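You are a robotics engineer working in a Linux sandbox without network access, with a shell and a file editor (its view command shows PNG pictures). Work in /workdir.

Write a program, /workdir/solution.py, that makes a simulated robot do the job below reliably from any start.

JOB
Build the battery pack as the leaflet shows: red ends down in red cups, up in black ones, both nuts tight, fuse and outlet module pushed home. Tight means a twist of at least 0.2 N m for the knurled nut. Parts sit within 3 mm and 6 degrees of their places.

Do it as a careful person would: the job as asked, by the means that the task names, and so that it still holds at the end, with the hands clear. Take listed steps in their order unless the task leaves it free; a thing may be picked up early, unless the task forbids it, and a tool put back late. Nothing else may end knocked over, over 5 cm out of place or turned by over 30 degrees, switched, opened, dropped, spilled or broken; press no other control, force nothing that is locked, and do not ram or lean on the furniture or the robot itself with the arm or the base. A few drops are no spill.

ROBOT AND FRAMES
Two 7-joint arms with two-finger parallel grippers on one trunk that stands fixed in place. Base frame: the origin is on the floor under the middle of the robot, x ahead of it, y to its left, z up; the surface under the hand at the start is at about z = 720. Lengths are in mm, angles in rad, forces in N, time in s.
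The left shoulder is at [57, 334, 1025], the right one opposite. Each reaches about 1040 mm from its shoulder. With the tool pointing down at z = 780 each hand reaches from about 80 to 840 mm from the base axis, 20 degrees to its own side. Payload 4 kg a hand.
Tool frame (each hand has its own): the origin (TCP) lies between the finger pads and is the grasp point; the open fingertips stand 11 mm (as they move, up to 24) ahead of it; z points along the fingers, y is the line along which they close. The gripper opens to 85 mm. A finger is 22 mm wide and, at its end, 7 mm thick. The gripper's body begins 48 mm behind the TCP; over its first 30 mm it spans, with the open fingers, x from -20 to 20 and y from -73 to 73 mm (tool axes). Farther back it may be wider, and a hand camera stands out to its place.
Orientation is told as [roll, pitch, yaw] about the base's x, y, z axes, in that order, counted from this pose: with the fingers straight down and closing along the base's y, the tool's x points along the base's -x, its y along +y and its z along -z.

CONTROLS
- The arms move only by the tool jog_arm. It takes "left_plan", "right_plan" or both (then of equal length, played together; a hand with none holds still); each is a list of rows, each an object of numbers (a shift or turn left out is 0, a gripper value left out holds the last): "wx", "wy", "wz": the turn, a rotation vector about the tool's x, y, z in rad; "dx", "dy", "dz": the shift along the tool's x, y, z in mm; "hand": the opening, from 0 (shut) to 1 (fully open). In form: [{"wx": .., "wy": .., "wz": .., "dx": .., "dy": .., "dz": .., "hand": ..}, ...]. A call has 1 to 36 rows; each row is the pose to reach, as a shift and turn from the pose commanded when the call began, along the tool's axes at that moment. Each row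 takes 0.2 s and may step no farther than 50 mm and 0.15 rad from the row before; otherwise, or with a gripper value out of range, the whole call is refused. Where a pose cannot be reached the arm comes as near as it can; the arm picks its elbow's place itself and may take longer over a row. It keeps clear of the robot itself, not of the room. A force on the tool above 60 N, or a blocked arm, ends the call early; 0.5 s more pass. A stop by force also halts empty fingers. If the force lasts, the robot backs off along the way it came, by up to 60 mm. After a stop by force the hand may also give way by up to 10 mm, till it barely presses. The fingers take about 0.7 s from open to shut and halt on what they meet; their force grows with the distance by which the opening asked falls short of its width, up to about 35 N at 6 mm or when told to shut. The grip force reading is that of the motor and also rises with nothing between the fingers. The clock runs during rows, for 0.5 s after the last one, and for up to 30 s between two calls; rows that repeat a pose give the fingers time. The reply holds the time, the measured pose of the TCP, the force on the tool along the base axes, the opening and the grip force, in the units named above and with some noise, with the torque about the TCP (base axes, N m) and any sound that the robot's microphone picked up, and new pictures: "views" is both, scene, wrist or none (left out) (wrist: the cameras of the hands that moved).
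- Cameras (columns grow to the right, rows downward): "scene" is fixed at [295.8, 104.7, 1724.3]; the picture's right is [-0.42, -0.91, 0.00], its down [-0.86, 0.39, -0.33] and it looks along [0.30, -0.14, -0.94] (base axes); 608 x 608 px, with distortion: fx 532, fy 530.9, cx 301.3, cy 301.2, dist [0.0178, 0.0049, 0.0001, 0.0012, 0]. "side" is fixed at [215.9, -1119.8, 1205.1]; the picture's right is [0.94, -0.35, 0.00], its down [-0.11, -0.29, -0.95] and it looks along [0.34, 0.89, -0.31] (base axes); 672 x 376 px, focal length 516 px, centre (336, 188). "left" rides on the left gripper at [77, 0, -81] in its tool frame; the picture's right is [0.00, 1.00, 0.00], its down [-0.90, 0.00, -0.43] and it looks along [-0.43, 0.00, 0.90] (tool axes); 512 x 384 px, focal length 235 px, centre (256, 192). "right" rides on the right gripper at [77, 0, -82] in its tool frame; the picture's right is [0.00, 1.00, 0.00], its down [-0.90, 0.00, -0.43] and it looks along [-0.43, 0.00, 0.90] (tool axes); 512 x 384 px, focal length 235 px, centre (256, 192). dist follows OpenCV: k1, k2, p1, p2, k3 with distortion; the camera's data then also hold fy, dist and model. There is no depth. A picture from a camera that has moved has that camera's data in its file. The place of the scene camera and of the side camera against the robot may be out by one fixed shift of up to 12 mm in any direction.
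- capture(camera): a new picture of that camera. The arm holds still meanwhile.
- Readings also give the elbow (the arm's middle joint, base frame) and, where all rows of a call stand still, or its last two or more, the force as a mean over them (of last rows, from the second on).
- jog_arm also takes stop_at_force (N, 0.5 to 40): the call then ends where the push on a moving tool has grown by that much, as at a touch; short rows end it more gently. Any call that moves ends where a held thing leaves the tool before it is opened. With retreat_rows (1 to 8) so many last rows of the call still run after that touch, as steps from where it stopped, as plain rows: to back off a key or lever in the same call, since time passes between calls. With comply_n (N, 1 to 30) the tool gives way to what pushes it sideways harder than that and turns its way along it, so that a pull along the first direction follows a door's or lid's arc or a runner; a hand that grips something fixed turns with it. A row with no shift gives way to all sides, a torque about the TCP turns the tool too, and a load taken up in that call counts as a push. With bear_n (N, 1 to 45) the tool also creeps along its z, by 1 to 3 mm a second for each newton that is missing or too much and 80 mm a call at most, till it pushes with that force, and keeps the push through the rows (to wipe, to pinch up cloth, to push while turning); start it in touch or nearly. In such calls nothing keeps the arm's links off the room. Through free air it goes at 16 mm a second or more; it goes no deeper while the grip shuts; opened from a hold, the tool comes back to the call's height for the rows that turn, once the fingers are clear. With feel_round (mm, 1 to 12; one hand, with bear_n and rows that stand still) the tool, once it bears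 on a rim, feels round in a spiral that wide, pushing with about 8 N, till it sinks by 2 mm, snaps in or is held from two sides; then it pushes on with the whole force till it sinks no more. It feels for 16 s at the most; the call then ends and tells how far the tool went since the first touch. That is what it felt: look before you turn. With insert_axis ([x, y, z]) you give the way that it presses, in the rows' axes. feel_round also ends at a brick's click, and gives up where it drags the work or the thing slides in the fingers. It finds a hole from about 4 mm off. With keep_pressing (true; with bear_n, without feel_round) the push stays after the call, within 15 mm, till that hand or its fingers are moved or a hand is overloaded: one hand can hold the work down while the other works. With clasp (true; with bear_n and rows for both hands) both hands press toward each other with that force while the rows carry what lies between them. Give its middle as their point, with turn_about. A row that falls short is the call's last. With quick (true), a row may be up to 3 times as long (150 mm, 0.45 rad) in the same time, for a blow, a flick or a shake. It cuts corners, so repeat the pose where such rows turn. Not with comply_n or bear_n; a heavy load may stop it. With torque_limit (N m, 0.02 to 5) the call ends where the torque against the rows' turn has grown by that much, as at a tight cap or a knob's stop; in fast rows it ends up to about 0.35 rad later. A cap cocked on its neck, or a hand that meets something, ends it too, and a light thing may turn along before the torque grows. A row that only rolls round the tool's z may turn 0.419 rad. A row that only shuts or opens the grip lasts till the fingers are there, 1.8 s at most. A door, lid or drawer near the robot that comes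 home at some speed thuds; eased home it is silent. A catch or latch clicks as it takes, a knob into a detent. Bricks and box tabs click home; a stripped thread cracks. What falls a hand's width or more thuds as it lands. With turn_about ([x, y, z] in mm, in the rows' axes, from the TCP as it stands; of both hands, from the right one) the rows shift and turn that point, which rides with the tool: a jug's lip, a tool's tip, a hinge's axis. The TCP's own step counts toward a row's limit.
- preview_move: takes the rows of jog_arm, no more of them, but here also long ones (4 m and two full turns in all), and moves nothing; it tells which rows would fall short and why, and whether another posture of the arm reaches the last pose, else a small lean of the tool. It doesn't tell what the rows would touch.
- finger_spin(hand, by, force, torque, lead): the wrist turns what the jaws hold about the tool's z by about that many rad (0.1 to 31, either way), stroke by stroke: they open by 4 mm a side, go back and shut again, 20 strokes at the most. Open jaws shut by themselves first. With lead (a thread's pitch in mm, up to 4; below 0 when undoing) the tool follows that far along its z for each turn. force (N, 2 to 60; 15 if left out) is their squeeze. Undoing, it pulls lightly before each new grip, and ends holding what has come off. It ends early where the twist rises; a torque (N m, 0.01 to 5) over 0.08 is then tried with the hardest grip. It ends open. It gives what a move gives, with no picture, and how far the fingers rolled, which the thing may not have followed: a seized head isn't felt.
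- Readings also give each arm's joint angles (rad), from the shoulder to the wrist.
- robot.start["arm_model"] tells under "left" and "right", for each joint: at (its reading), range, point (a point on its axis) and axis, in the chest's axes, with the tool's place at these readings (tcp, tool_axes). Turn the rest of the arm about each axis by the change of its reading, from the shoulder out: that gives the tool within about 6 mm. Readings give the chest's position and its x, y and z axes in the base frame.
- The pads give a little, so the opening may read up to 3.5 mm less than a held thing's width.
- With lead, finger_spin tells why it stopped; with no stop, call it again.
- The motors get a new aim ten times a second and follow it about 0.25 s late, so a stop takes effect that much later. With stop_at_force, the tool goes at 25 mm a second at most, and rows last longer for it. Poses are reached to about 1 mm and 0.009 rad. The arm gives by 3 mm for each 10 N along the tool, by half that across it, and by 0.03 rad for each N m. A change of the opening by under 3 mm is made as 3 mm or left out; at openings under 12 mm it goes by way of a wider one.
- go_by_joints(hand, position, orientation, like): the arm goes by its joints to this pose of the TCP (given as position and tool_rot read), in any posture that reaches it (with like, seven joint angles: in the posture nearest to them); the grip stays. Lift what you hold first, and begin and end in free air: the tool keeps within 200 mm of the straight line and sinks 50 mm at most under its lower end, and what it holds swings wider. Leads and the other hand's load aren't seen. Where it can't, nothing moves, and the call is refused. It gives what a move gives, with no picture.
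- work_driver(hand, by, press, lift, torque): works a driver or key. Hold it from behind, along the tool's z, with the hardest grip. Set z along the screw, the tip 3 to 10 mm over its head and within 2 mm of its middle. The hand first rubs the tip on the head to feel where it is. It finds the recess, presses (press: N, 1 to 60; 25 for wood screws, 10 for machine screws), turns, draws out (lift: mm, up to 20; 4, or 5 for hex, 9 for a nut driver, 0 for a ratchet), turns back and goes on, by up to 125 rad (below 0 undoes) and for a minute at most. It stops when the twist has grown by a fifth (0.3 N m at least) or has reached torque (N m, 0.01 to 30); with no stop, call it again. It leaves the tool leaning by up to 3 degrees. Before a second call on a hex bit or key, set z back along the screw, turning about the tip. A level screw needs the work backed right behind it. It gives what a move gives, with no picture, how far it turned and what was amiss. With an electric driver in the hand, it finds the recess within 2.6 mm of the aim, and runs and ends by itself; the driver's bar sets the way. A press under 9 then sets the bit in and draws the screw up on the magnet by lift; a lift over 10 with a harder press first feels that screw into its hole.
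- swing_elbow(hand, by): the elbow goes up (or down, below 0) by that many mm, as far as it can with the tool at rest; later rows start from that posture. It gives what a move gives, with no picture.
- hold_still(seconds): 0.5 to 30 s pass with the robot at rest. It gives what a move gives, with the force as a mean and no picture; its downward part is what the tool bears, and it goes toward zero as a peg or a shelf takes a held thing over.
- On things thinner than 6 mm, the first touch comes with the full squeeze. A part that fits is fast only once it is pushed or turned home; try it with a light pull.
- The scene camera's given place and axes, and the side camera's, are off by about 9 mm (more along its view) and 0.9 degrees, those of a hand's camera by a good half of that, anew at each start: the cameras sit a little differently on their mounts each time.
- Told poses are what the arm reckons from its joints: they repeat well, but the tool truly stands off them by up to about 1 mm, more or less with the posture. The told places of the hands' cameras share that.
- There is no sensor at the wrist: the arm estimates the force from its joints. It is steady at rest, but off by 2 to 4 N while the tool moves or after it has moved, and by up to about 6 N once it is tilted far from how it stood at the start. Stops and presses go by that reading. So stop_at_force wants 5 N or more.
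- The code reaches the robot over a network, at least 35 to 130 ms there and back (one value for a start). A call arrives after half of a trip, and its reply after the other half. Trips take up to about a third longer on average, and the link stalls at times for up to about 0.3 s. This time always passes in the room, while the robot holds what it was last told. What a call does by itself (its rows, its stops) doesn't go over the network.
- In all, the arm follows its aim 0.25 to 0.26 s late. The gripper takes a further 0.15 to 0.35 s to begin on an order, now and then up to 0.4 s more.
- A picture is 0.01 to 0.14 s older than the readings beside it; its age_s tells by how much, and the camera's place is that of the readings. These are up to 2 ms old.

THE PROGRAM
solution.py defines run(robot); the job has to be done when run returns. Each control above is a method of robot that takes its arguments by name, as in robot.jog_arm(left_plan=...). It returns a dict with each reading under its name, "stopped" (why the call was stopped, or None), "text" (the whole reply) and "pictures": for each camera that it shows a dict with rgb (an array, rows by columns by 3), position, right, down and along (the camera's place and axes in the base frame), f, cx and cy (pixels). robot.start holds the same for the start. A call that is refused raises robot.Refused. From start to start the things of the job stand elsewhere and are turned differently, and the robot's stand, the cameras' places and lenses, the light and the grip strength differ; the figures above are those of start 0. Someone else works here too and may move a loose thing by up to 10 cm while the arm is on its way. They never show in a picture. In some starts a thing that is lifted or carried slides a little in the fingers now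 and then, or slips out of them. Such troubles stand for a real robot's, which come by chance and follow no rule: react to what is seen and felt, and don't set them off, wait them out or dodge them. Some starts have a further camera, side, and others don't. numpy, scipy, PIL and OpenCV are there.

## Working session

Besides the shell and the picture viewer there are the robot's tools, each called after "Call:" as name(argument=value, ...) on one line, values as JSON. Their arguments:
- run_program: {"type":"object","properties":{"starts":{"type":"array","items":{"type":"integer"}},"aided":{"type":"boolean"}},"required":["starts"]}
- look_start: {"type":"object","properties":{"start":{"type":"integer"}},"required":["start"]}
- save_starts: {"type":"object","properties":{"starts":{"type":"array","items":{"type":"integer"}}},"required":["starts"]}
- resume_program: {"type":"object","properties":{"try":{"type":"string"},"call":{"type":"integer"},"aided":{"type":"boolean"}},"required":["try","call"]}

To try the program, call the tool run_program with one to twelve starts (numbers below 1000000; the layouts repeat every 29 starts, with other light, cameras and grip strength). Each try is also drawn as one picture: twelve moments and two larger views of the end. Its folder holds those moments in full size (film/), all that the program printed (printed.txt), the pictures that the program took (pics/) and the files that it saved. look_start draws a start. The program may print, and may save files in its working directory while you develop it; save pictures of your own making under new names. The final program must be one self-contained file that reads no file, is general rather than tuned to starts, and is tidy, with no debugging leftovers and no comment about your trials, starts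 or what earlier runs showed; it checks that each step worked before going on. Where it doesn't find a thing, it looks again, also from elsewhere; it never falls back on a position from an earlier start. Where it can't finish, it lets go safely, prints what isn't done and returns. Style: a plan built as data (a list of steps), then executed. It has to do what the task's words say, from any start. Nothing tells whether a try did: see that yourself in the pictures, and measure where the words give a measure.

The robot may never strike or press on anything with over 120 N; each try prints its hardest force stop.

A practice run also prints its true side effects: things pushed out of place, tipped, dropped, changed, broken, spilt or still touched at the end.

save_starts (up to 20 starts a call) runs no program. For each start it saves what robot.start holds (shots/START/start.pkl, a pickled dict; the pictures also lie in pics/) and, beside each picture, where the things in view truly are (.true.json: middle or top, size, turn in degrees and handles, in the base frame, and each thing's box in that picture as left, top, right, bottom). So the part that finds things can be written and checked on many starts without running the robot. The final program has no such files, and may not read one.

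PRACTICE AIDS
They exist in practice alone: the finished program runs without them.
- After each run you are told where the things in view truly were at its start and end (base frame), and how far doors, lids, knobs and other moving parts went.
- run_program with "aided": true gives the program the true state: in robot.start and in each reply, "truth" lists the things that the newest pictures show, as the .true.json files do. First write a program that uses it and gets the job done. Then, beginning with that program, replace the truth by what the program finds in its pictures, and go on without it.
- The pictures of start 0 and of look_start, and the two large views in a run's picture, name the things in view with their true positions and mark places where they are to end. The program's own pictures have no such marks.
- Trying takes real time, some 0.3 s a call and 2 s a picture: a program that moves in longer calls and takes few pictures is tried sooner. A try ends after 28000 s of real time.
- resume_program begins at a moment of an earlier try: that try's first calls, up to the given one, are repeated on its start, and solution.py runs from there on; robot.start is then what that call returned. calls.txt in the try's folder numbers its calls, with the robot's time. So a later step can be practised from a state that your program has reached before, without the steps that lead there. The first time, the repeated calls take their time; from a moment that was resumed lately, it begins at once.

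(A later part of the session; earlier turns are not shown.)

```bash
cd /workdir; cat src/20_shapes.py src/45_relief.py
```

```text
# ---------------------------------------------------------------------------
# Shapes. Each has its origin under its middle, and lies as it does in the
# finished pack, whose long axis is y.
# ---------------------------------------------------------------------------

COLOURS = (None, "mat", "wood", "blue", "red", "green", "yellow", "orange", "white", "ivory", "grey", "metal", "knurl", "black")
TABLE_HEIGHT = 720.0
MAT_THICKNESS = 12.0


def bore(x, y, z, radius, colour):
    """The rim of a round hole, or of a spot, in a level face of the given colour."""
    return carried(shift(x, y), circle(radius, z) * np.repeat([1, 1, -1], 3)), colour


def slot(x, y, z, length, width, colour):
    """The rim of an oblong hole in a level face of the given colour."""
    corners = [np.array([i * length / 2, j * width / 2, 0]) for i, j in ((1, 1), (-1, 1), (-1, -1), (1, -1))]
    rows = [line(corners[i - 1], corners[i], corners[i - 1] + corners[i]) for i in range(4)]
    return carried(shift(x, y, z), np.vstack(rows)), colour


UPRIGHT, UPSIDE_DOWN, ON_SIDE, ON_END = np.eye(4), turn(Y, 180), turn(Y, 90), turn(X, 90)
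ROUND = 0


class Shape:
    """Solids and face marks, with the samples by which the cameras know them.

    `rests` are the ways it can lie; `fold` is how often it repeats in a turn about its z (ROUND: always);
    `reversible`: it may be turned end over end; `handle` tells by which solid it is held, if not by all.
    """

    def __init__(self, name, solids, marks=(), rests=(UPRIGHT,), fold=2, step=3.0, reversible=False, handle=None):
        self.name, self.solids, self.rests, self.fold = name, solids, rests, fold
        self.body, self.handle = Solids(solids), Solids(solids if handle is None else [solids[handle]])
        self.low, self.high = self.body.bounds()
        self.middle, self.radius = (self.low + self.high) / 2, norm(self.high - self.low) / 2
        self.twins = np.array([about(self.middle, way) @ turn(Z, yaw) for way in (UPRIGHT, UPSIDE_DOWN)[:1 + reversible]
                               for yaw in np.arange(0, 360, 15 if fold == ROUND else 360 / fold)])
        self.edges = [(rows, s.colour) for s in solids for rows in solid_edges(s)] + list(marks)
        skins = [solid_skin(s, step) for s in solids]
        skin = np.vstack(skins)
        colour = np.concatenate([np.full(len(rows), COLOURS.index(s.colour)) for rows, s in zip(skins, solids)])
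        bare = self.body.distance(skin[:, :3] + 0.3 * skin[:, 3:]) > 0.1
        self.skin, self.skin_colour = skin[bare & (colour > 0)], colour[bare & (colour > 0)]
        self.hull = np.vstack([solid_hull(s, step) for s in solids])

    def outline(self, eye):
        """Edge samples as seen from an eye: their rows, their colours and the edge that each lies on."""
        edges = self.edges + [(rows, s.colour) for s in self.solids if s.round for rows in solid_flanks(s, eye)]
        counts = [len(rows) for rows, _ in edges]
        colours = np.repeat([COLOURS.index(colour) for _, colour in edges], counts)
        return np.vstack([rows for rows, _ in edges]), colours, np.repeat(np.arange(len(edges)), counts)

    def resting(self, rest, x, y, yaw, floor):
        """Its pose when it lies in that way on a level floor, with its middle over x, y."""
        turned = turn(Z, yaw) @ rest @ pose(-self.middle)
        return shift(x, y, floor - apply(turned, self.hull)[:, 2].min()) @ turned

    def yaws(self, rest, step):
        """The turns about the vertical that differ when it lies in that way."""
        if abs(rest[2, 2]) < 0.5:
            return spaced(0, 360, step)
        return np.zeros(1) if self.fold == ROUND else spaced(0, 360 / self.fold, step)


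RINGS = [(x, y) for x in (40, 115) for y in (180, 235, 290, 345)]
MAT = Shape(
    "mat",
    [box(0, 0, 340, 800, 0, 12, "mat"), cylinder(-110, -170, 8, 12, 31, "white")]
    + [cylinder(x, y, 14.4, 12, 24.5, "white") for x, y in RINGS]
    + [cylinder(-75, y, 2.8, 12, 26) for y in (285, 345)],
    [bore(x, y, 24.5, 9.8, "white") for x, y in RINGS],
    fold=1, step=8,
)
LEAFLET_FOOT = Shape("leaflet", [box(0, 0, 8, 420, 0, 1, "white")], step=6)
CUPS = [(x, y, colour) for y, colour in ((40.5, "black"), (13.5, "red"), (-13.5, "black"), (-40.5, "red"))
        for x in (18, -18)]
RODS = (78, -78)
BOARD_TOP, ROD_TOP = 90.0, 104.5
BASE = Shape(
    "base",
    [box(0, 0, 80, 190, 0, 9.7, "grey")]
    + [cylinder(x, y, 12.5, 9.7, 22.5, colour) for x, y, colour in CUPS]
    + [cylinder(0, y, 3, 9.7, ROD_TOP) for y in RODS],
    [bore(x, y, 22.2, 9.5, colour) for x, y, colour in CUPS],
    fold=1, step=5,
)
CELL = Shape(
    "cell",
    [cylinder(0, 0, 8.9, 0.3, 52.4, "green"), cylinder(0, 0, 9, 52.4, 64.2, "red"),
     cylinder(0, 0, 4, 64.2, 65), cylinder(0, 0, 7.6, 0, 0.3)],
    rests=(UPRIGHT, UPSIDE_DOWN, ON_SIDE), fold=ROUND,
)
SLEEVE = Shape(
    "sleeve", [cylinder(0, 0, 8, 0, 55, "metal")], [bore(0, 0, z, 4, "metal") for z in (0, 55)],
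    rests=(UPRIGHT, ON_SIDE), fold=ROUND, reversible=True,
)
PINS = ((4.5, 40.5), (-4.5, 40.5), (0, 13.5), (0, -13.5), (4.5, -40.5), (-4.5, -40.5))
HOLDER = Shape(
    "holder",
    [box(0, 0, 59, 180, 0, 10, "yellow")] + [cylinder(0, y, 9, 10, 20, "yellow") for y in RODS]
    + [cylinder(x, y, 1.5, 10, 24) for x, y in PINS],
    [bore(x, y, 10, 9.8, "yellow") for x, y, _ in CUPS] + [bore(0, y, 20, 3.4, "yellow") for y in RODS],
    step=5, handle=0,
)
RED_LINK, BLACK_LINK = (
    Shape(colour + " link", [box(0, 0, 56, 24, 0, 10, colour)], [bore(x, 0, 10, 2.2, colour) for x in (-4.5, 4.5)])
    for colour in ("red", "black")
)
BLUE_LINK = Shape(
    "blue link", [box(0, 0, 56, 51, 0, 10, "blue")], [bore(0, y, 10, 2.2, "blue") for y in (-13.5, 13.5)], step=4
)
FUSE_SOCKET, OUTLET_SOCKET = (0, 27, 24), (0, -18, 18)
BOARD = Shape(
    "board",
    [box(0, 0, 57, 180, 0, 5.3, "green"), box(0, 27, 24, 26, 5.3, 24, "black"), box(0, -18, 36, 44, 5.3, 17.8, "black")],
    [bore(0, y, 5.3, 3.4, "green") for y in RODS],
    fold=1, step=5, handle=2,
)
NUT = Shape(
    "nut", [cylinder(0, 0, 7, 0, 3), cylinder(0, 0, 13, 3, 15, "knurl")],
    [bore(0, 0, z, 3, "metal") for z in (0, 15)],
    rests=(UPRIGHT, UPSIDE_DOWN, ON_SIDE), fold=ROUND, step=2, handle=1,
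)
FUSE = Shape(
    "fuse", [box(0, 0, 15.2, 21.2, 0, 14, "orange"), cylinder(0, 0, 2.5, -16.5, 0, "metal")],
    rests=(ON_SIDE, ON_END, UPSIDE_DOWN), step=2, handle=0,
)
OUTLET = Shape(
    "outlet",
    [box(0, 0, 29.5, 35.7, 0, 19.7, "ivory")] + [cylinder(x, y, 1.2, -9.7, 0) for x in (-8, 8) for y in (-10, 10)],
    [slot(x, 0, 19.7, 5, 12, "ivory") for x in (-4.5, 4.5)],
    rests=(UPRIGHT, UPSIDE_DOWN, ON_SIDE, ON_END), handle=0,
)


def fingertip(opening):
    """How far the fingertips stand ahead of the TCP."""
    return np.sqrt(57.5 ** 2 - (opening / 2 - 5.7) ** 2) - 33.1


def pads(opening):
    tip = fingertip(opening)
    return [box(0, side * (opening / 2 + 3.75), 22, 7.5, tip - 37.5, tip, "black") for side in (-1, 1)]


def pad_outlines(opening):
    """The pads as the hand's own camera sees them: their bevels leave only these edges sharp."""
    shape, tip = Shape("pads", pads(opening), step=10), fingertip(opening)
    shape.body, shape.edges = Solids([]), []
    for side in (-1, 1):
        for a, b, inward, step, colour in (
            ((-10.25, 0, -32), (-10.25, 0, -3), (1, 1, 0), 1, "black"),
            ((-8, 0, -0.25), (7, 0, -0.25), (0, 1, -1), 1, "black"),
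            ((11, 0.5, -2.8), (11, 6.5, -2.8), (-1, 0, -1), 0.4, "black"),
            ((11, 1.8, -34), (11, 1.8, -5), -Y, 2, None),
            ((11, 7, -34), (11, 7, -4), -Y, 2, None),
        ):
            rows = carried(shift(0, opening / 2, tip), line(a, b, inward, step))
            shape.edges.append((rows * np.tile([1, side, 1], 3), colour))
    return shape


def gripper(opening):
    """The solids of a hand, in its tool frame."""
    tip, half = fingertip(opening), opening / 2
    backs = [(18, 5, 13, 5, 22), (20, 5, 19, 22, 36), (28, 1, 32, 36, 58)]
    fingers = [box(0, side * (half + (inner + outer) / 2), wide, outer - inner, tip - last, tip - first)
               for wide, inner, outer, first, last in backs for side in (-1, 1)]
    return pads(opening) + fingers + [
        *(box(0, side * (half + 15), 40, 30, tip - 70, tip - 46) for side in (-1, 1)),
        box(0, 0, 40, 124 + opening / 4, -95, min(tip - 58, -55)),
        cylinder(0, 0, 40, -200, -72),
        cylinder(0, 0, 48, -355, -200),
        box(-42, 0, 26, 42, -132, -82),
        box(83, 0, 40, 34, -118, -80),
        box(62, 0, 50, 90, -178, -112),
    ]


# ---------------------------------------------------------------------------
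# Room for the hand: the scene as a map of heights.
# ---------------------------------------------------------------------------

@functools.cache
def hand_points(opening):
    """Points on the fingers and on the rest of a hand, in its tool frame."""
    solids = gripper(opening)
    fingers = [solid_hull(solid, 6) for solid in solids[:2]] + [solid_hull(solid, 10) for solid in solids[2:6]]
    return np.vstack(fingers), np.vstack([solid_hull(solid, 15 if i < 5 else 24) for i, solid in enumerate(solids[6:])])


class Relief:
    """The heights of some solids over the table, on a grid of 1 mm."""

    LOW, SIZE = np.array([360, -780]), (800, 1560)

    def __init__(self, solids):
        self.layers, hulls = {}, [solid_hull(solid, 4 if solid.round else 1000) for solid in solids]
        self.patches = sorted(
            ((float(hull[:, 2].max()), cv2.convexHull((8 * (hull[:, :2] - self.LOW)[:, ::-1]).round().astype(np.int32)))
             for hull in hulls), key=lambda patch: patch[0])

    def heights(self, points, margin):
        """The greatest height within `margin` of each point."""
        if margin not in self.layers:
            layer = self.layers[margin] = np.full(self.SIZE, TABLE_HEIGHT, np.float32)
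            for top, outline in self.patches:
                cv2.fillConvexPoly(layer, outline, top, shift=3)
                if margin:
                    cv2.polylines(layer, [outline], True, top, 2 * margin, shift=3)
        x, y = (np.clip(points[..., i] - (self.LOW[i] - 0.5), 0, self.SIZE[i] - 1).astype(np.int32) for i in (0, 1))
        return self.layers[margin][x, y]

    def excess(self, poses, points, margin):
        """How far each pose would have to rise for the points that it carries to clear the relief by `margin` sideways."""
        rises = []
        for some in batches(poses.astype(np.float32), 300):
            world = points.astype(np.float32) @ some[:, :3, :3].transpose(0, 2, 1) + some[:, None, :3, 3]
            rises.append((self.heights(world, margin) - world[..., 2]).max(1))
        return np.concatenate(rises)

    def crowding(self, tools, width):
        """What it costs to stand at each tool pose and shut on, or open from, that width: infinite without room."""
        shut, ajar, wide = (hand_points(round(width + more)) for more in (0, 6, 12))
        costs = np.zeros(len(tools))
        for points, margin, gap_below, price in (
            (ajar[0], 1, 1.0, np.inf), (shut[0], 0, 1.0, np.inf), (wide[1], 6, 5, np.inf),
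            (ajar[0], 3, 0.5, 1.0), (wide[0], 4, 0.5, 0.7), (wide[1], 16, 12, 0.7),
        ):
            live = np.flatnonzero(np.isfinite(costs))
            costs[live[self.excess(tools[live], points, margin) > -gap_below]] += price
        return costs

    def slack(self, tool, width, most):
        """How much wider than a width the fingers can open there."""
        roomy = (more for more in range(most, 6, -2) if self.excess(tool[None], hand_points(round(width + more))[0], 3)[0] < 0)
        return next(roomy, 6)
```

```bash
cd /workdir; cat src/30_vision.py
```

```text
# ---------------------------------------------------------------------------
# Vision. Shapes are laid over the pictures of the hand cameras and moved
# until their edges and colours agree with them.
# ---------------------------------------------------------------------------

MAT_COLOUR = np.array([0.43, 0.58, 0.69], np.float32)


def sample(image, pixels, method=cv2.INTER_LINEAR):
    """Image values at an array of (column, row) pairs; 0 outside the image."""
    flat = np.asarray(pixels, np.float32).reshape(-1, 2)
    padded = np.full((-(-max(len(flat), 1) // 1024) * 1024, 2), -9, np.float32)
    padded[:len(flat)] = flat
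    values = cv2.remap(image, padded.reshape(-1, 1024, 2), None, method)
    return values.reshape((-1,) + image.shape[2:])[:len(flat)].reshape(pixels.shape[:-1] + image.shape[2:])


def colour_gain(rgb, usual):
    """The factors that give the mat its standard colour in a picture; the usual ones where it shows too little of it."""
    image = rgb[::3, ::3].astype(np.float32) / 255
    hue, saturation, value = cv2.split(cv2.cvtColor(image, cv2.COLOR_RGB2HSV))
    mat = (hue > 188) & (hue < 222) & (saturation > 0.2) & (value > 0.25)
    if mat.mean() < 0.06:
        return usual
    red, green, blue = np.median(image[mat], axis=0)
    return MAT_COLOUR / np.array([red, green, blue if blue < 0.98 else max(blue, 1.19 * green)], np.float32)


def colour_maps(image, gain):
    """For each of COLOURS, how well each pixel of a balanced picture agrees with it, from 0 to 255."""
    hue, saturation, value = cv2.split(cv2.cvtColor(cv2.GaussianBlur(image, (0, 0), 0.5), cv2.COLOR_RGB2HSV))
    overexposed = ramp(value / gain[0], 0.8, 0.9)

    def tint(middle, width, soft, pale, rich):
        off = np.abs((hue - middle + 180) % 360 - 180)
        return ramp(off, width + soft, width) * ramp(saturation, pale, rich) * ramp(value, 0.06, 0.12)

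    plain = ramp(saturation, 0.30, 0.20)
    ripple = cv2.GaussianBlur(np.abs(value - cv2.GaussianBlur(value, (0, 0), 1.5)), (0, 0), 2)
    grey, tan = plain * ramp(value, 0.1, 0.2), tint(42, 14, 8, 0.1, 0.2) * ramp(saturation, 0.56, 0.42)
    maps = {
        None: np.full_like(hue, 0.6),
        "mat": tint(205, 9, 7, 0.17, 0.27),
        "wood": tint(32, 10, 8, 0.2, 0.3) * ramp(saturation, 0.66, 0.58),
        "blue": tint(230, 15, 4, 0.15, 0.25),
        "red": tint(358, 11, 6, 0.15, 0.3),
        "green": tint(128, 30, 20, 0.15, 0.3),
        "yellow": np.maximum(tint(50, 8, 6, 0.3, 0.42), tint(58, 7, 5, 0.14, 0.24)),
        "orange": np.maximum(tint(21, 7, 5, 0.48, 0.6), 0.9 * overexposed * tint(24, 9, 3, 0.33, 0.43)),
        "white": plain * ramp(value, 0.3, 0.45),
        "ivory": np.maximum(plain * ramp(value, 0.2, 0.4), 0.7 * tan * ramp(value, 0.7, 0.55)),
        "grey": grey,
        "metal": np.maximum(grey, 0.4 * tan),
        "knurl": np.maximum(np.maximum(grey, 0.6 * tan), ramp(ripple, 0.025, 0.05)),
        "black": ramp(saturation * value, 0.12, 0.07) * ramp(value, 0.62, 0.48),
    }
    return np.vstack([np.uint8(255 * maps[colour] + 0.5) for colour in COLOURS])


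class Thing:
    """Something with a pose that pictures can correct: a part, a camera on its mount, the error of a view."""

    def __init__(self, shape=None, place=None):
        self.shape, self.pose = shape, np.eye(4) if place is None else place
        self.askew, self.gripped, self.seat = False, None, None

    @property
    def middle(self):
        return apply(self.pose, self.shape.middle)

    @property
    def solids(self):
        return moved(self.pose, self.shape.solids)


class Mount(Thing):
    """A hand camera: its pose in the tool frame, and the factors that balance its colours."""

    def __init__(self, place):
        super().__init__(None, place)
        self.gain = np.ones(3, np.float32)


class View:
    """One picture of a hand camera, with the pose of the tool and the opening at that moment."""

    def __init__(self, picture, mount, tool, opening):
        self.mount, self.tool, self.opening, self.error = mount, tool, opening, Thing()
        self.focal, self.centre = picture["f"], np.array([picture["cx"], picture["cy"]]) - 0.5
        mount.gain = colour_gain(picture["rgb"], mount.gain)
        image = picture["rgb"].astype(np.float32) / 255 * mount.gain
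        self.size = np.array(image.shape[1::-1])
        self.colours = colour_maps(image, mount.gain)
        smooth = cv2.GaussianBlur(image, (0, 0), 0.6)
        across, down = (cv2.Scharr(smooth, cv2.CV_32F, *order, scale=1 / 32) for order in ((1, 0), (0, 1)))
        self.tensor = np.dstack([np.einsum("ijk,ijk->ij", a, b)
                                 for a, b in ((across, across), (across, down), (down, down))])
        self.faint = max(0.025, 3 * float(np.sqrt(np.median(self.tensor[::4, ::4, 0]))))
        self.cover_hand()

    @property
    def hand(self):
        """Where the tool truly was."""
        return self.tool @ self.error.pose

    @property
    def frame(self):
        return self.hand @ self.mount.pose

    def pixels(self, local):
        return local[..., :2] / np.maximum(local[..., 2:], 5) * self.focal + self.centre

    def project(self, points):
        return self.pixels(apply(inv(self.frame), points))

    def cover_hand(self, load=()):
        """Marks the pixels that the hand's own fingers, the solids of its load and the picture's border leave free."""
        self.free = 1 - self.stencil(moved(self.hand, gripper(self.opening)[:11] + list(load)), 2)
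        self.free[:4] = self.free[-4:] = self.free[:, :4] = self.free[:, -4:] = 0

    def stencil(self, solids, grow):
        """The pixels that some solids cover, grown by so many."""
        covered = np.zeros(self.size[::-1], np.uint8)
        for solid in solids:
            local = apply(inv(self.frame), solid_hull(solid, 40))
            if (local[:, 2] > 10).any():
                pixels = self.pixels(local[local[:, 2] > 10]).round().astype(np.int32)
                cv2.fillConvexPoly(covered, cv2.convexHull(pixels), 1)
        return cv2.dilate(covered, np.ones((2 * grow + 1,) * 2, np.uint8))

    def unclaimed(self, solids):
        """The free pixels that none of the solids covers."""
        return self.free & (1 - self.stencil(solids, 1))

    def shows(self, pixels):
        return sample(self.free, pixels, cv2.INTER_NEAREST) > 0

    def colour(self, pixels, colours):
        """How well the pixels agree with the colours; these are indices that broadcast against them."""
        lookup = np.clip(pixels, 0, self.size - 1)
        lookup[..., 1] += colours * self.size[1]
        return sample(self.colours, lookup) / np.float32(255)

    def contrast(self, pixels, normals, method=cv2.INTER_LINEAR):
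        """The strength of the edges that cross the given normals at the pixels."""
        xx, xy, yy = np.moveaxis(sample(self.tensor, pixels, method), -1, 0)
        a, b = normals[:, :1], normals[:, 1:]
        return np.maximum(a * a * xx + 2 * a * b * xy + b * b * yy, 0) / np.sqrt(np.maximum(xx + yy, 1e-6))


class Trace:
    """What one view should show of one thing: its visible edge samples and surface samples."""

    def __init__(self, view, thing, others=None, carried_along=False, most=450):
        self.view, self.thing, self.carried_along = view, thing, carried_along
        shape, place = thing.shape, self.place()
        eye = apply(inv(place), view.frame[:3, 3])

        def visible(points):
            world = apply(place, points)
            seen = view.shows(view.project(world)) if shape.name != "pads" else np.ones(len(points), bool)
            seen[seen] = ~shape.body.hides(points[seen], eye, -0.12)
            if others is not None:
                seen[seen] = ~others.hides(world[seen], view.frame[:3, 3], -0.12)
            return np.flatnonzero(seen)

        rows, colours, edges = shape.outline(eye)
        keep = visible(rows[:, :3])
        keep = keep[np.linspace(0, len(keep) - 1, min(len(keep), most)).astype(int)]
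        self.rows, self.row_colour, self.edge = rows[keep], colours[keep], edges[keep]
        facing = (unit(eye - shape.skin[:, :3]) * shape.skin[:, 3:]).sum(1)
        front = np.flatnonzero(facing > 0.2)
        keep = front[visible(shape.skin[front, :3])]
        self.share = facing[keep].sum() / max(facing[front].sum(), 1e-6)
        keep = keep[np.linspace(0, len(keep) - 1, min(len(keep), most // 3)).astype(int)]
        self.skin, self.skin_colour = shape.skin[keep, :3], shape.skin_colour[keep]
        self.facing = facing[keep] / (np.bincount(self.skin_colour)[self.skin_colour] + 15)
        self.scale = view.focal / norm(eye - shape.middle)
        self.weight = self.share * min(self.scale, 1.5) ** 2

    def place(self):
        """The thing's pose in the base frame. One that the hand carries along has its pose in the tool frame."""
        return self.view.hand @ self.thing.pose if self.carried_along else self.thing.pose

    def laid(self):
        """The edge samples in the camera's frame, their pixels, and their normals there, which point inward."""
        rows = carried(inv(self.view.frame) @ self.place(), self.rows)
        pixels = self.view.pixels(rows[:, :3])
        along, inward = (self.view.pixels(rows[:, :3] + 0.1 * rows[:, i:i + 3]) - pixels for i in (3, 6))
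        normals = unit(along[:, ::-1] * [1, -1])
        return rows[:, :3], pixels, normals * np.where((normals * inward).sum(1) < 0, -1, 1)[:, None]

    def support(self, pixels, normals, contrast):
        """How much the picture speaks for the edges at the pixels (samples by trials)."""
        inside = self.view.colour(pixels + 1.4 * normals[:, None], self.row_colour[:, None])
        return contrast / (contrast + 2 * self.view.faint) * (0.25 + 0.75 * inside)

    def rate(self, motions):
        """A score for each of some motions of the thing, given as 4 x 4 matrices in the base frame."""
        normals, scores = self.laid()[2], []
        for into in batches(inv(self.view.frame) @ motions @ self.place(), 250):
            edge, skin = (self.view.pixels(np.einsum("mij,nj->nmi", into[:, :3, :3], points, optimize=True) + into[:, :3, 3])
                          for points in (self.rows[:, :3], self.skin))
            edges = self.support(edge, normals, self.view.contrast(edge, normals)).sum(0) / max(len(self.rows), 1)
            colours = self.facing @ self.view.colour(skin, self.skin_colour[:, None])
            scores.append(edges + 0.5 * colours / max(self.facing.sum(), 1e-6))
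        return np.concatenate(scores)

    def match(self, reach):
        """For each sample: its point, the gradient of its distance from the picture's edge, that distance, a weight."""
        local, pixels, normals = self.laid()
        steps = np.arange(-reach - 1, reach + 1.1, 0.5)
        across = pixels[:, None] + steps[:, None] * normals[:, None]
        contrast = self.view.contrast(across, normals, cv2.INTER_CUBIC)
        inner = contrast[:, 2:-2]
        peaks = (inner >= contrast[:, 1:-3]) & (inner > contrast[:, 3:-1])
        support = peaks * self.support(across[:, 2:-2], normals, inner)
        best = (support * np.exp(-0.7 * (steps[2:-2] / reach) ** 2)).argmax(1)
        each = np.arange(len(best))
        before, top, after = (contrast[each, best + i] for i in (0, 2, 4))
        found = steps[best + 2] + np.clip(0.5 * (before - after) / np.minimum(before - 2 * top + after, -1e-6), -1, 1)
        depth = local[:, 2:]
        gradient = np.c_[normals, -(normals * local[:, :2] / depth).sum(1)] * self.view.focal / depth
        points, directions = np.hsplit(carried(self.view.frame, np.c_[local, gradient]), 2)
        return points, directions, -found, support[each, best] ** 2

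    def agreement(self):
        """The shares of the edges and of the colours that the picture bears out."""
        _, _, distance, weight = self.match(1.5)
        edges = (ramp(weight, 0.01, 0.12) * np.exp(-0.5 * (distance / 0.9) ** 2)).sum() / max(len(weight), 1)
        colours = self.view.colour(self.view.project(apply(self.place(), self.skin)), self.skin_colour)
        return np.array([edges, self.facing @ colours / max(self.facing.sum(), 1e-6)])


class Freedom:
    """Lets a fit move some things as one: `spread` is how far they may be off (mm, degrees) in the axes of `frame`.

    `off` is the motion by which they have been moved already.
    """

    def __init__(self, things, frame, spread, off=np.eye(4)):
        self.things, self.frame = things, frame
        self.spread = np.array(spread, float) * np.repeat([1, np.pi / 180], 3) + 1e-9
        self.state = untwist(off) / self.spread

    def step(self, by):
        self.state = self.state + by
        for thing in self.things:
            thing.pose = self.frame @ twist(by * self.spread) @ inv(self.frame) @ thing.pose

    def lever(self, trace):
        """The frame (in the base frame) in which it moves the trace's samples against the picture, and the sense."""
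        view = trace.view
        if trace.thing in self.things:
            return (view.hand @ self.frame if trace.carried_along else self.frame), 1
        if view.mount in self.things or (view.error in self.things and not trace.carried_along):
            return view.tool @ self.frame, -1
        return None


def adjust(traces, freedoms, reaches):
    """Moves what is free until the traces' edges lie on those of the pictures, seeking ever nearer by."""
    size = 6 * len(freedoms)
    for reach in reaches:
        terms = []
        for trace in traces:
            points, directions, distance, weight = trace.match(reach)
            columns, slopes = [], []
            for i, freedom in enumerate(freedoms):
                lever = freedom.lever(trace)
                if lever is not None:
                    point, direction = np.hsplit(carried(inv(lever[0]), np.c_[points, directions]), 2)
                    slopes.append(lever[1] * np.c_[direction, np.cross(point, direction)] * freedom.spread)
                    columns += range(6 * i, 6 * i + 6)
            if columns:
                terms.append((columns, np.hstack(slopes), distance, weight))
        state, step = np.concatenate([freedom.state for freedom in freedoms]), np.zeros(size)
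        for tolerance in (reach / 2, reach / 3, reach / 4):
            matrix, vector = np.eye(size), state.copy()
            for columns, slope, distance, weight in terms:
                trust = 2 * weight / (1 + ((distance + slope @ step[columns]) / tolerance) ** 2)
                matrix[np.ix_(columns, columns)] += slope.T @ (slope * trust[:, None])
                vector[columns] += slope.T @ (trust * distance)
            step = -np.linalg.solve(matrix, vector)
        for freedom, by in zip(freedoms, step.reshape(-1, 6)):
            freedom.step(by)


def motions(frame, *spans):
    """Motions for every combination of shifts (mm) and turns (degrees) in the axes of a frame."""
    rows = grid(*spans)
    local = np.tile(np.eye(4), (len(rows), 1, 1))
    local[:, :3, :3], local[:, :3, 3] = Rotation.from_rotvec(rows[:, 3:], degrees=True).as_matrix(), rows[:, :3]
    return frame @ local @ inv(frame)


def either_way(far, step):
    return np.arange(-int(far / step), int(far / step) + 1) * float(step)


def agreement(traces):
    """Edge and colour agreement over some traces, the nearer and fuller ones counting more."""
    weights = np.array([trace.weight for trace in traces])
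    return weights @ np.array([trace.agreement() for trace in traces]).reshape(-1, 2) / max(weights.sum(), 1e-6)
```

```bash
cd /workdir; cat src/60_routes.py; cat dev/t38.py dev/t30.py; ls runs 2>/dev/null | tail -30; ls
```

```text
# ---------------------------------------------------------------------------
# Routes: by which grasps, and through which hands, a part gets to its seat.
# ---------------------------------------------------------------------------

LEANS = (0, 2, 4, 6, 8, 12, 16, 22, 30, 38, 45)
MEETING_POINTS = grid((520, 590), (-100, 0, 100), (900, 950))
STANDOFF = 70.0
RESERVE = 5.0

Move = namedtuple("Move", "cost kind arm tool width thing taking", defaults=(None,) * 6)
NO_MOVE = Move(np.inf)


def pinches(shape):
    """The pairs of faces by which a part can be pinched: a frame between them (y across), their size, and a cost."""
    low, high = shape.handle.bounds()
    middle, (length, width, height) = pose((low + high) / 2), high - low
    if shape.fold == ROUND:
        yield middle, (1, width, height), 0
    else:
        yield middle, (length, width, height), 0
        yield middle @ turn(Z, 90), (width, length, height), 0
    ends = np.outer([shape.low[2] + 0.3, shape.high[2] - 0.3], Z)
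    if len(shape.rests) > 1 and shape.body.distance(ends).max() < 0:
        yield pose(ends.mean(0)) @ turn(X, 90), (5, shape.high[2] - shape.low[2], 5), 2.5


@functools.cache
def grasps_of(shape):
    """The ways to hold a part: tool poses in its own frame, the widths that they shut on, and their costs."""
    is_round, found = shape.fold == ROUND, []
    pitches = {(side + sense * lean) % 360: lean for side in range(0, 360, 90) for lean in LEANS for sense in (1, -1)}
    for frame, (length, width, height), price in pinches(shape):
        if width > 70:
            continue
        face = grid(spaced(-length / 2, length / 2, 1), [0], spaced(-height / 2, height / 2, 0.5))
        full, tip, hand = min(length, 22) * min(height, 17) * 2, fingertip(width), Solids(gripper(width + 1))
        if is_round and height > 40:
            places = grid(np.array([-1, -0.55, 0, 0.55, 1]) * (height / 2 - 9), [0], [2.5, 4.5, 6.5, 9.5])
        else:
            places = grid([0], [0] if is_round else [-9, -4.5, 0, 4.5, 9], [-2.7, -1, 0.5, 2, 3.5, 5, 8])
        for (pitch, lean), (anchor, offset, depth) in itertools.product(pitches.items(), places):
            if is_round and pitch > (8 if price else 180):
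                continue
            tool = shift(z=anchor) @ turn(Y, pitch) @ DOWN @ shift(offset, 0, depth - tip)
            across, _, along = apply(inv(tool), face).T
            touching = (np.abs(across) < 10.5) & (along < tip - 0.5)
            bite = tip - along[touching].min(initial=tip)
            if touching.sum() < (0.8 if price else 0.2) * full or bite > 30:
                continue
            if hand.distance(apply(inv(frame @ tool), shape.hull), 1).min() > 0.3:
                firm = min(touching.sum() / full, 1) * min(0.4 + bite / 10, 1)
                lever = abs(anchor * np.sin(np.radians(pitch))) / 50 + abs(offset) / 12
                cost = price + 3 * (1 - firm) + lean / 25 + lever + ramp(bite, 19, 45)
                found += [(frame @ tool @ turn(Z, roll), round(width, 1), cost) for roll in (0, 180)]
    return tuple(np.array(column) for column in zip(*found))


def settled(shape, place):
    """The same pose, but for a lying round part spun so that its y axis is level."""
    if shape.fold != ROUND or abs(place[2, 2]) > 0.8:
        return place
    return place @ turn(Z, np.degrees(np.arctan2(place[2, 1], place[2, 0])))


def squared(shape, held, width):
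    """The pose in the tool frame that a part takes when the pads shut on it."""
    endwise = abs(held[1, 2]) > 0.7
    across = unit(held[1, :3] * [1, 1, 0]) if shape.fold == ROUND and not endwise else np.round(held[1, :3])
    held = about(fingertip(width) * Z, aligning(held[:3, :3] @ across, Y)) @ held
    return shift(y=-apply(held, shape.middle if endwise else shape.handle.centres[0])[1]) @ held


def apart(takings, given, taken):
    """Whether hands at some poses in another's frame face it, and their pads keep apart while they shut on those widths."""
    axes, half = takings[..., :3, :3], np.array([11, 7.5, 19])
    clear, along_ours, along_theirs = axes[..., 2, 2] < 0.15, half + np.abs(axes) @ half, half + half @ np.abs(axes)
    for sides in itertools.product((1, -1), repeat=2):
        ours, theirs = (np.outer(side * (width / 2 + half[1]), Y) + np.outer(fingertip(width) - half[2], Z)
                        for side, width in zip(sides, (given, taken)))
        offset = takings[..., :3, 3] + np.einsum("...ij,...j->...i", axes, theirs) - ours
        gaps = np.maximum(np.abs(offset) - along_ours, np.abs(np.einsum("...ij,...i->...j", axes, offset)) - along_theirs)
        clear &= gaps.max(-1) > 2.5
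    return clear


def least(costs, most):
    """The indices of the lowest finite costs."""
    return np.argsort(costs, axis=None)[:min(np.isfinite(costs).sum(), most)]


def free_spots(body, scene, shape):
    """Two spots on the mat that have room for a part, and that both hands reach easily."""
    points = apply(scene.mat.pose, grid(either_way(140, 20), either_way(360, 20), [MAT_THICKNESS + 5]))
    room = Solids(scene.solids()[1:]).distance(points, 150) - norm((shape.high - shape.low)[:2]) / 2
    farthest = np.max([norm(points - arm.shoulder, axis=1) for arm in body.arms], 0)
    scores, spots = 3 * np.minimum(room, 55) - np.maximum(farthest, 690) - 1000 * (room < 12), []
    for _ in range(2):
        spots.append(points[scores.argmax()])
        scores[norm(points - spots[-1], axis=1) < 70] = -np.inf
    return spots


class Router:
    """Finds the next move toward one seat. Costs are kept as arrays over all grasps; a part in a hand adds its own."""

    def __init__(self, body, scene, step, seat, failures):
        self.body, self.scene, self.shape, self.relief = body, scene, step.shape, Relief(scene.solids())
        self.failures, self.twins = failures, step.shape.twins[::1 + len(step.shape.twins) // 12]
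        self.grasps, self.widths, self.costs = grasps_of(step.shape)
        self.holder = body.holder
        if self.holder:
            self.grasps = np.concatenate([self.grasps, [inv(self.holder.load.pose)]])
            self.widths, self.costs = np.append(self.widths, self.holder.width), np.append(self.costs, np.inf)
        self.known, self.endings = {}, {}
        for arm in body.arms:
            costs, tools = self.holds(arm, seat, self.relief, step.entry + 5)
            lean = np.degrees(np.arccos(np.clip(-tools[:, 2, 2], -1, 1)))
            self.endings[arm] = np.where(lean < step.most_lean, costs + 3 * (lean / step.most_lean) ** 2, np.inf), tools

    def dread(self, arm, poses):
        """What each pose costs for being much like those in which moves of that arm have failed."""
        count = sum((norm(poses[..., :3, 3] - failed[:3, 3], axis=-1) < 20) & ((poses * failed)[..., :3, :3].sum((-1, -2)) > 2.7)
                    for which, failed in self.failures if which is arm)
        return count ** 2 / 2

    def holds(self, arm, place, relief, rise=25):
        """For each grasp: what it costs an arm to hold the part by it at a place and `rise` above, and its tool pose.

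        Grasps that are still to be made have to leave some reach and room to spare.
        """
        tools = (settled(self.shape, place) @ self.shape.twins)[None] @ self.grasps[:, None]
        costs = np.full(tools.shape[:2], np.inf)
        steep, made = tools[..., 2, 2] < -0.5, np.broadcast_to(np.isinf(self.costs)[:, None], costs.shape)
        costs[steep] = np.maximum(*(arm.strain(shift(z=z) @ tools[steep], RESERVE * ~made[steep]) for z in (0, rise)))
        for width in np.unique(self.widths):
            live = np.isfinite(costs) & (self.widths == width)[:, None]
            eased = tools[live] + np.multiply.outer(made[live], shift(z=1.5) - np.eye(4))
            costs[live] += relief.crowding(eased, width) + 4 * np.abs(eased[:, 2, 1])
        costs += self.dread(arm, tools)
        best = np.arange(len(costs)), costs.argmin(1)
        return costs[best], tools[best]

    def remembered(self, arm, place):
        key = arm, place.tobytes()
            self.known[key] = self.holds(arm, place, self.relief)

    def seating(self, arm, costs):
        """Straight to the seat. Like the other ways, it returns the grasp to use and the move to make with it."""
        more, tools = self.endings[arm]
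        best = (costs + more).argmin()
        return best, Move(costs[best] + more[best], "seat", arm, tools[best])

    def passing(self, arm, costs):
        """Through the other hand."""
        offers = self.costs + self.endings[self.body.other(arm)][0]
        gives, takes = least(costs, 300), least(offers, 300)
        totals = costs[gives, None] + offers[takes]
        for row, give in zip(totals, gives):
            if (arm, give) not in self.known:
                takings = (inv(self.grasps[give]) @ self.twins)[:, None] @ self.grasps[takes]
                self.known[arm, give] = apart(takings, self.widths[give], self.widths[takes]).any(0)
            row[~self.known[arm, give]] = np.inf
        for pair in least(totals, 30):
            give, take = gives[pair // len(takes)], takes[pair % len(takes)]
            if (arm, give, take) not in self.known:
                self.known[arm, give, take] = self.meeting(arm, give, take)
            move = self.known[arm, give, take]
            if np.isfinite(move.cost):
                return give, move._replace(cost=totals.flat[pair] + move.cost / 2 + 2)
        return 0, NO_MOVE

    def meeting(self, giver, give, take):
        """Where two hands had best meet, to pass the part from one grasp to another."""
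        taker, giving, best = self.body.other(giver), self.grasps[give], NO_MOVE
        hand, points = Solids(gripper(self.widths[give] + 12)), np.vstack(hand_points(round(self.widths[take] + 16)))
        rolls = np.array([pose(point) @ turn(Y, roll) for point in MEETING_POINTS for roll in range(0, 360, 20)])
        takings = self.twins @ self.grasps[take]
        for taking in takings[apart(inv(giving) @ takings, self.widths[give], self.widths[[take]])]:
            relative = inv(giving) @ taking
            if self.dread(giver, relative) > 1 or hand.distance(apply(relative, points), 3).min() < 2.5:
                continue
            places = rolls @ aligning(giving[:3, 2] - taking[:3, 2], -giver.side * Y) @ pose(-self.shape.middle)
            costs = sum(np.maximum(arm.strain(places @ grasp), arm.strain(places @ grasp @ shift(z=-STANDOFF)))
                        for arm, grasp in ((giver, giving), (taker, taking))) + (places[:, 2, 3] - 850) / 500
            for i in np.argsort(costs)[:min((costs < best.cost).sum(), 12)]:
                tools = places[i] @ np.array([giving, taking, giving @ shift(z=-STANDOFF), taking @ shift(z=-STANDOFF)])
                if self.relief.excess(tools, points, 16).max() < -30:
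                    best = Move(costs[i], "pass", giver, tools[0], self.widths[take], None, relative)
                    break
        return best

    def parking(self, arm, costs, rests=None, hopeful=False):
        """By way of a free spot, on which the part is stood or laid; if `hopeful`, even with no route from there."""
        best = 0, NO_MOVE
        rests = rests or [rest for rest in self.shape.rests[:1 + (self.shape.fold == ROUND)] if abs(rest[2, 2]) > 0.5]
        for (x, y, _), rest in itertools.product(free_spots(self.body, self.scene, self.shape), rests):
            for yaw in self.shape.yaws(rest, 45):
                place = self.shape.resting(rest, x, y, yaw, TABLE_HEIGHT + MAT_THICKNESS)
                more, tools = self.remembered(arm, place)
                grasp = (costs + more).argmin()
                cost = costs[grasp] + more[grasp] + 3
                if cost < best[1].cost:
                    cost += min(self.onward(place), 30 if hopeful else np.inf)
                    if cost < best[1].cost:
                        best = grasp, Move(cost, "park", arm, tools[grasp])
        return best

    def laying(self, arm, costs):
        return self.parking(arm, costs, self.shape.rests, True)

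    def onward(self, place):
        """The cost of going on from a parking place."""
        key = place.tobytes()
            starts = [(arm, self.costs + self.remembered(arm, place)[0]) for arm in self.body.arms]
            self.known[key] = self.cheapest(starts, (self.seating, self.passing))[2].cost

    @staticmethod
    def cheapest(starts, ways):
        """The best start, grasp and move. A more roundabout way is tried only while the best one is dear."""
        best = 0, 0, NO_MOVE
        for rank, way in enumerate(ways):
            for i, (arm, costs) in enumerate(starts):
                if costs.min() + (0, 3.5, 5, 12)[rank] < best[2].cost:
                    best = min(best, (i, *way(arm, costs)), key=lambda option: option[2].cost)
        return best

    def next_move(self, things):
        """What to do next with the part in hand, or else with one of some loose things."""
        ways = self.seating, self.passing, self.parking, self.laying
        if self.holder:
            return self.cheapest([(self.holder, np.where(np.isinf(self.costs), 0, np.inf))], ways)[2]
        best = NO_MOVE
        for skews in ([(0, 0)], [(0, 20), (0, -20), (13, 0), (13, 20), (13, -20)]):
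            picks = [self.pick(arm, thing, *skew) for thing in things for arm in self.body.arms for skew in skews]
            i, grasp, move = self.cheapest([(arm, costs) for arm, _, costs, _ in picks], ways)
            if move.cost < best.cost:
                arm, thing, _, tools = picks[i]
                best = Move(move.cost, "fetch", arm, tools[grasp], self.widths[grasp], thing)
            if best.cost < np.inf:
                break
        return best

    def pick(self, arm, thing, tip, yaw):
        """The costs and tool poses of picking a thing up; with a tip or a yaw, the fingers are to turn it so far."""
        skew = about(thing.middle, turn(np.cross(thing.middle - arm.shoulder, Z), tip) @ turn(Z, yaw))
        costs, tools = self.holds(arm, skew @ thing.pose, Relief(self.scene.solids(thing)))
        return arm, thing, self.costs + costs + tip / 10 + abs(yaw) / 20, tools
from t30 import *
run,k0=sys.argv[1],int(sys.argv[2]); n=int(sys.argv[3]) if len(sys.argv)>3 else 12
V=views_of(run,range(k0,k0+n)); S=scene_of(V[0].state)
for v in V: v.cover_hand()
_fit=fit
def fit(thing,views,others,flat):
    p=thing.middle; m=_fit(thing,views,others,flat)
    if thing.shape.name in sys.argv[4:]: print('fit',thing.shape.name,flat,p.round(),'->',thing.middle.round(1),thing.pose[:3,2].round(2),'%.2f'%m)
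    return m
import lib; lib.fit=fit
hr=Scene.has_room
def has_room(self,thing):
    r=hr(self,thing); print('room',thing.shape.name,thing.middle.round(),r); return r
Scene.has_room=has_room
t=time.process_time(); S.take_in(V,[]); print('cpu %.0f'%(time.process_time()-t),[s.name for s in S.missing(PARTS)],[(t.shape.name,t.middle.round(),t.pose[:3,2].round(2)) for t in S.loose])
from lib import *
import resource
def items(f):
    out=[]
    with open(f,'rb') as h:
        while True:
            try: out.append(pickle.load(h))
            except EOFError: return out
def views_of(run, ks, mounts=None):
    M={}; V=[]
    for e in items(f'/workdir/runs/{run}/views.pkl'):
        if e['k'] not in ks: continue
        p=dict(e['pic']); p['rgb']=cv2.imdecode(p['rgb'],1); h=e['arm']
        if h not in M:
            M[h]=Mount(inv(e['tool'])@campose(p))
            if e['state']: a=e['state']['arms'][h=='right']; M[h].pose,M[h].gain=a['mount'],a['gain']
        v=View(p,M[h],e['tool'],e['opening']); v.rgb=p['rgb']; v.k=e['k']; v.state=e['state']; V.append(v)
    return V
SH={s.name:s for s in PARTS}
def scene_of(d):
    S=Scene()
    def th(e):
        t = Thing(SH[e[0]], e[1]); t.askew, t.gripped, t.seat = e[2:]; return t
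    S.mat = Thing(MAT, d['mat']); S.fixtures = [Solid(*f) for f in d['fixtures']]; S.things = [th(e) for e in d['things']]; S.pack = [S.things[i] for i in d['pack']]; return S
if __name__=='__main__':
    for s in eval(sys.argv[1]):
        V=views_of('013_start%d'%s,range(1,13)); t=time.process_time(); t1=time.time(); S=Scene(); S.take_in(V,[])
        print(s,'cpu %.0f wall %.0f'%(time.process_time()-t,time.time()-t1),'MB',resource.getrusage(0).ru_maxrss//1024,[x.name for x in S.missing(PARTS)],[(t.shape.name,t.middle.round()) for t in S.things if t.shape in (FUSE,OUTLET)],flush=True)
010_start0
010_start13
010_start3
010_start4
011_start0
012_start0
013_start1
013_start10
013_start11
013_start12
013_start13
013_start17
013_start2
013_start21
013_start4
013_start5
013_start6
013_start7
014_start0
015_start44
015_start46
015_start47
015_start48
015_start49
015_start50
015_start51
015_start59
015_start60
016_start49
017_start13
dev
pics
runs
shots
solution.py
src
start0
v
```

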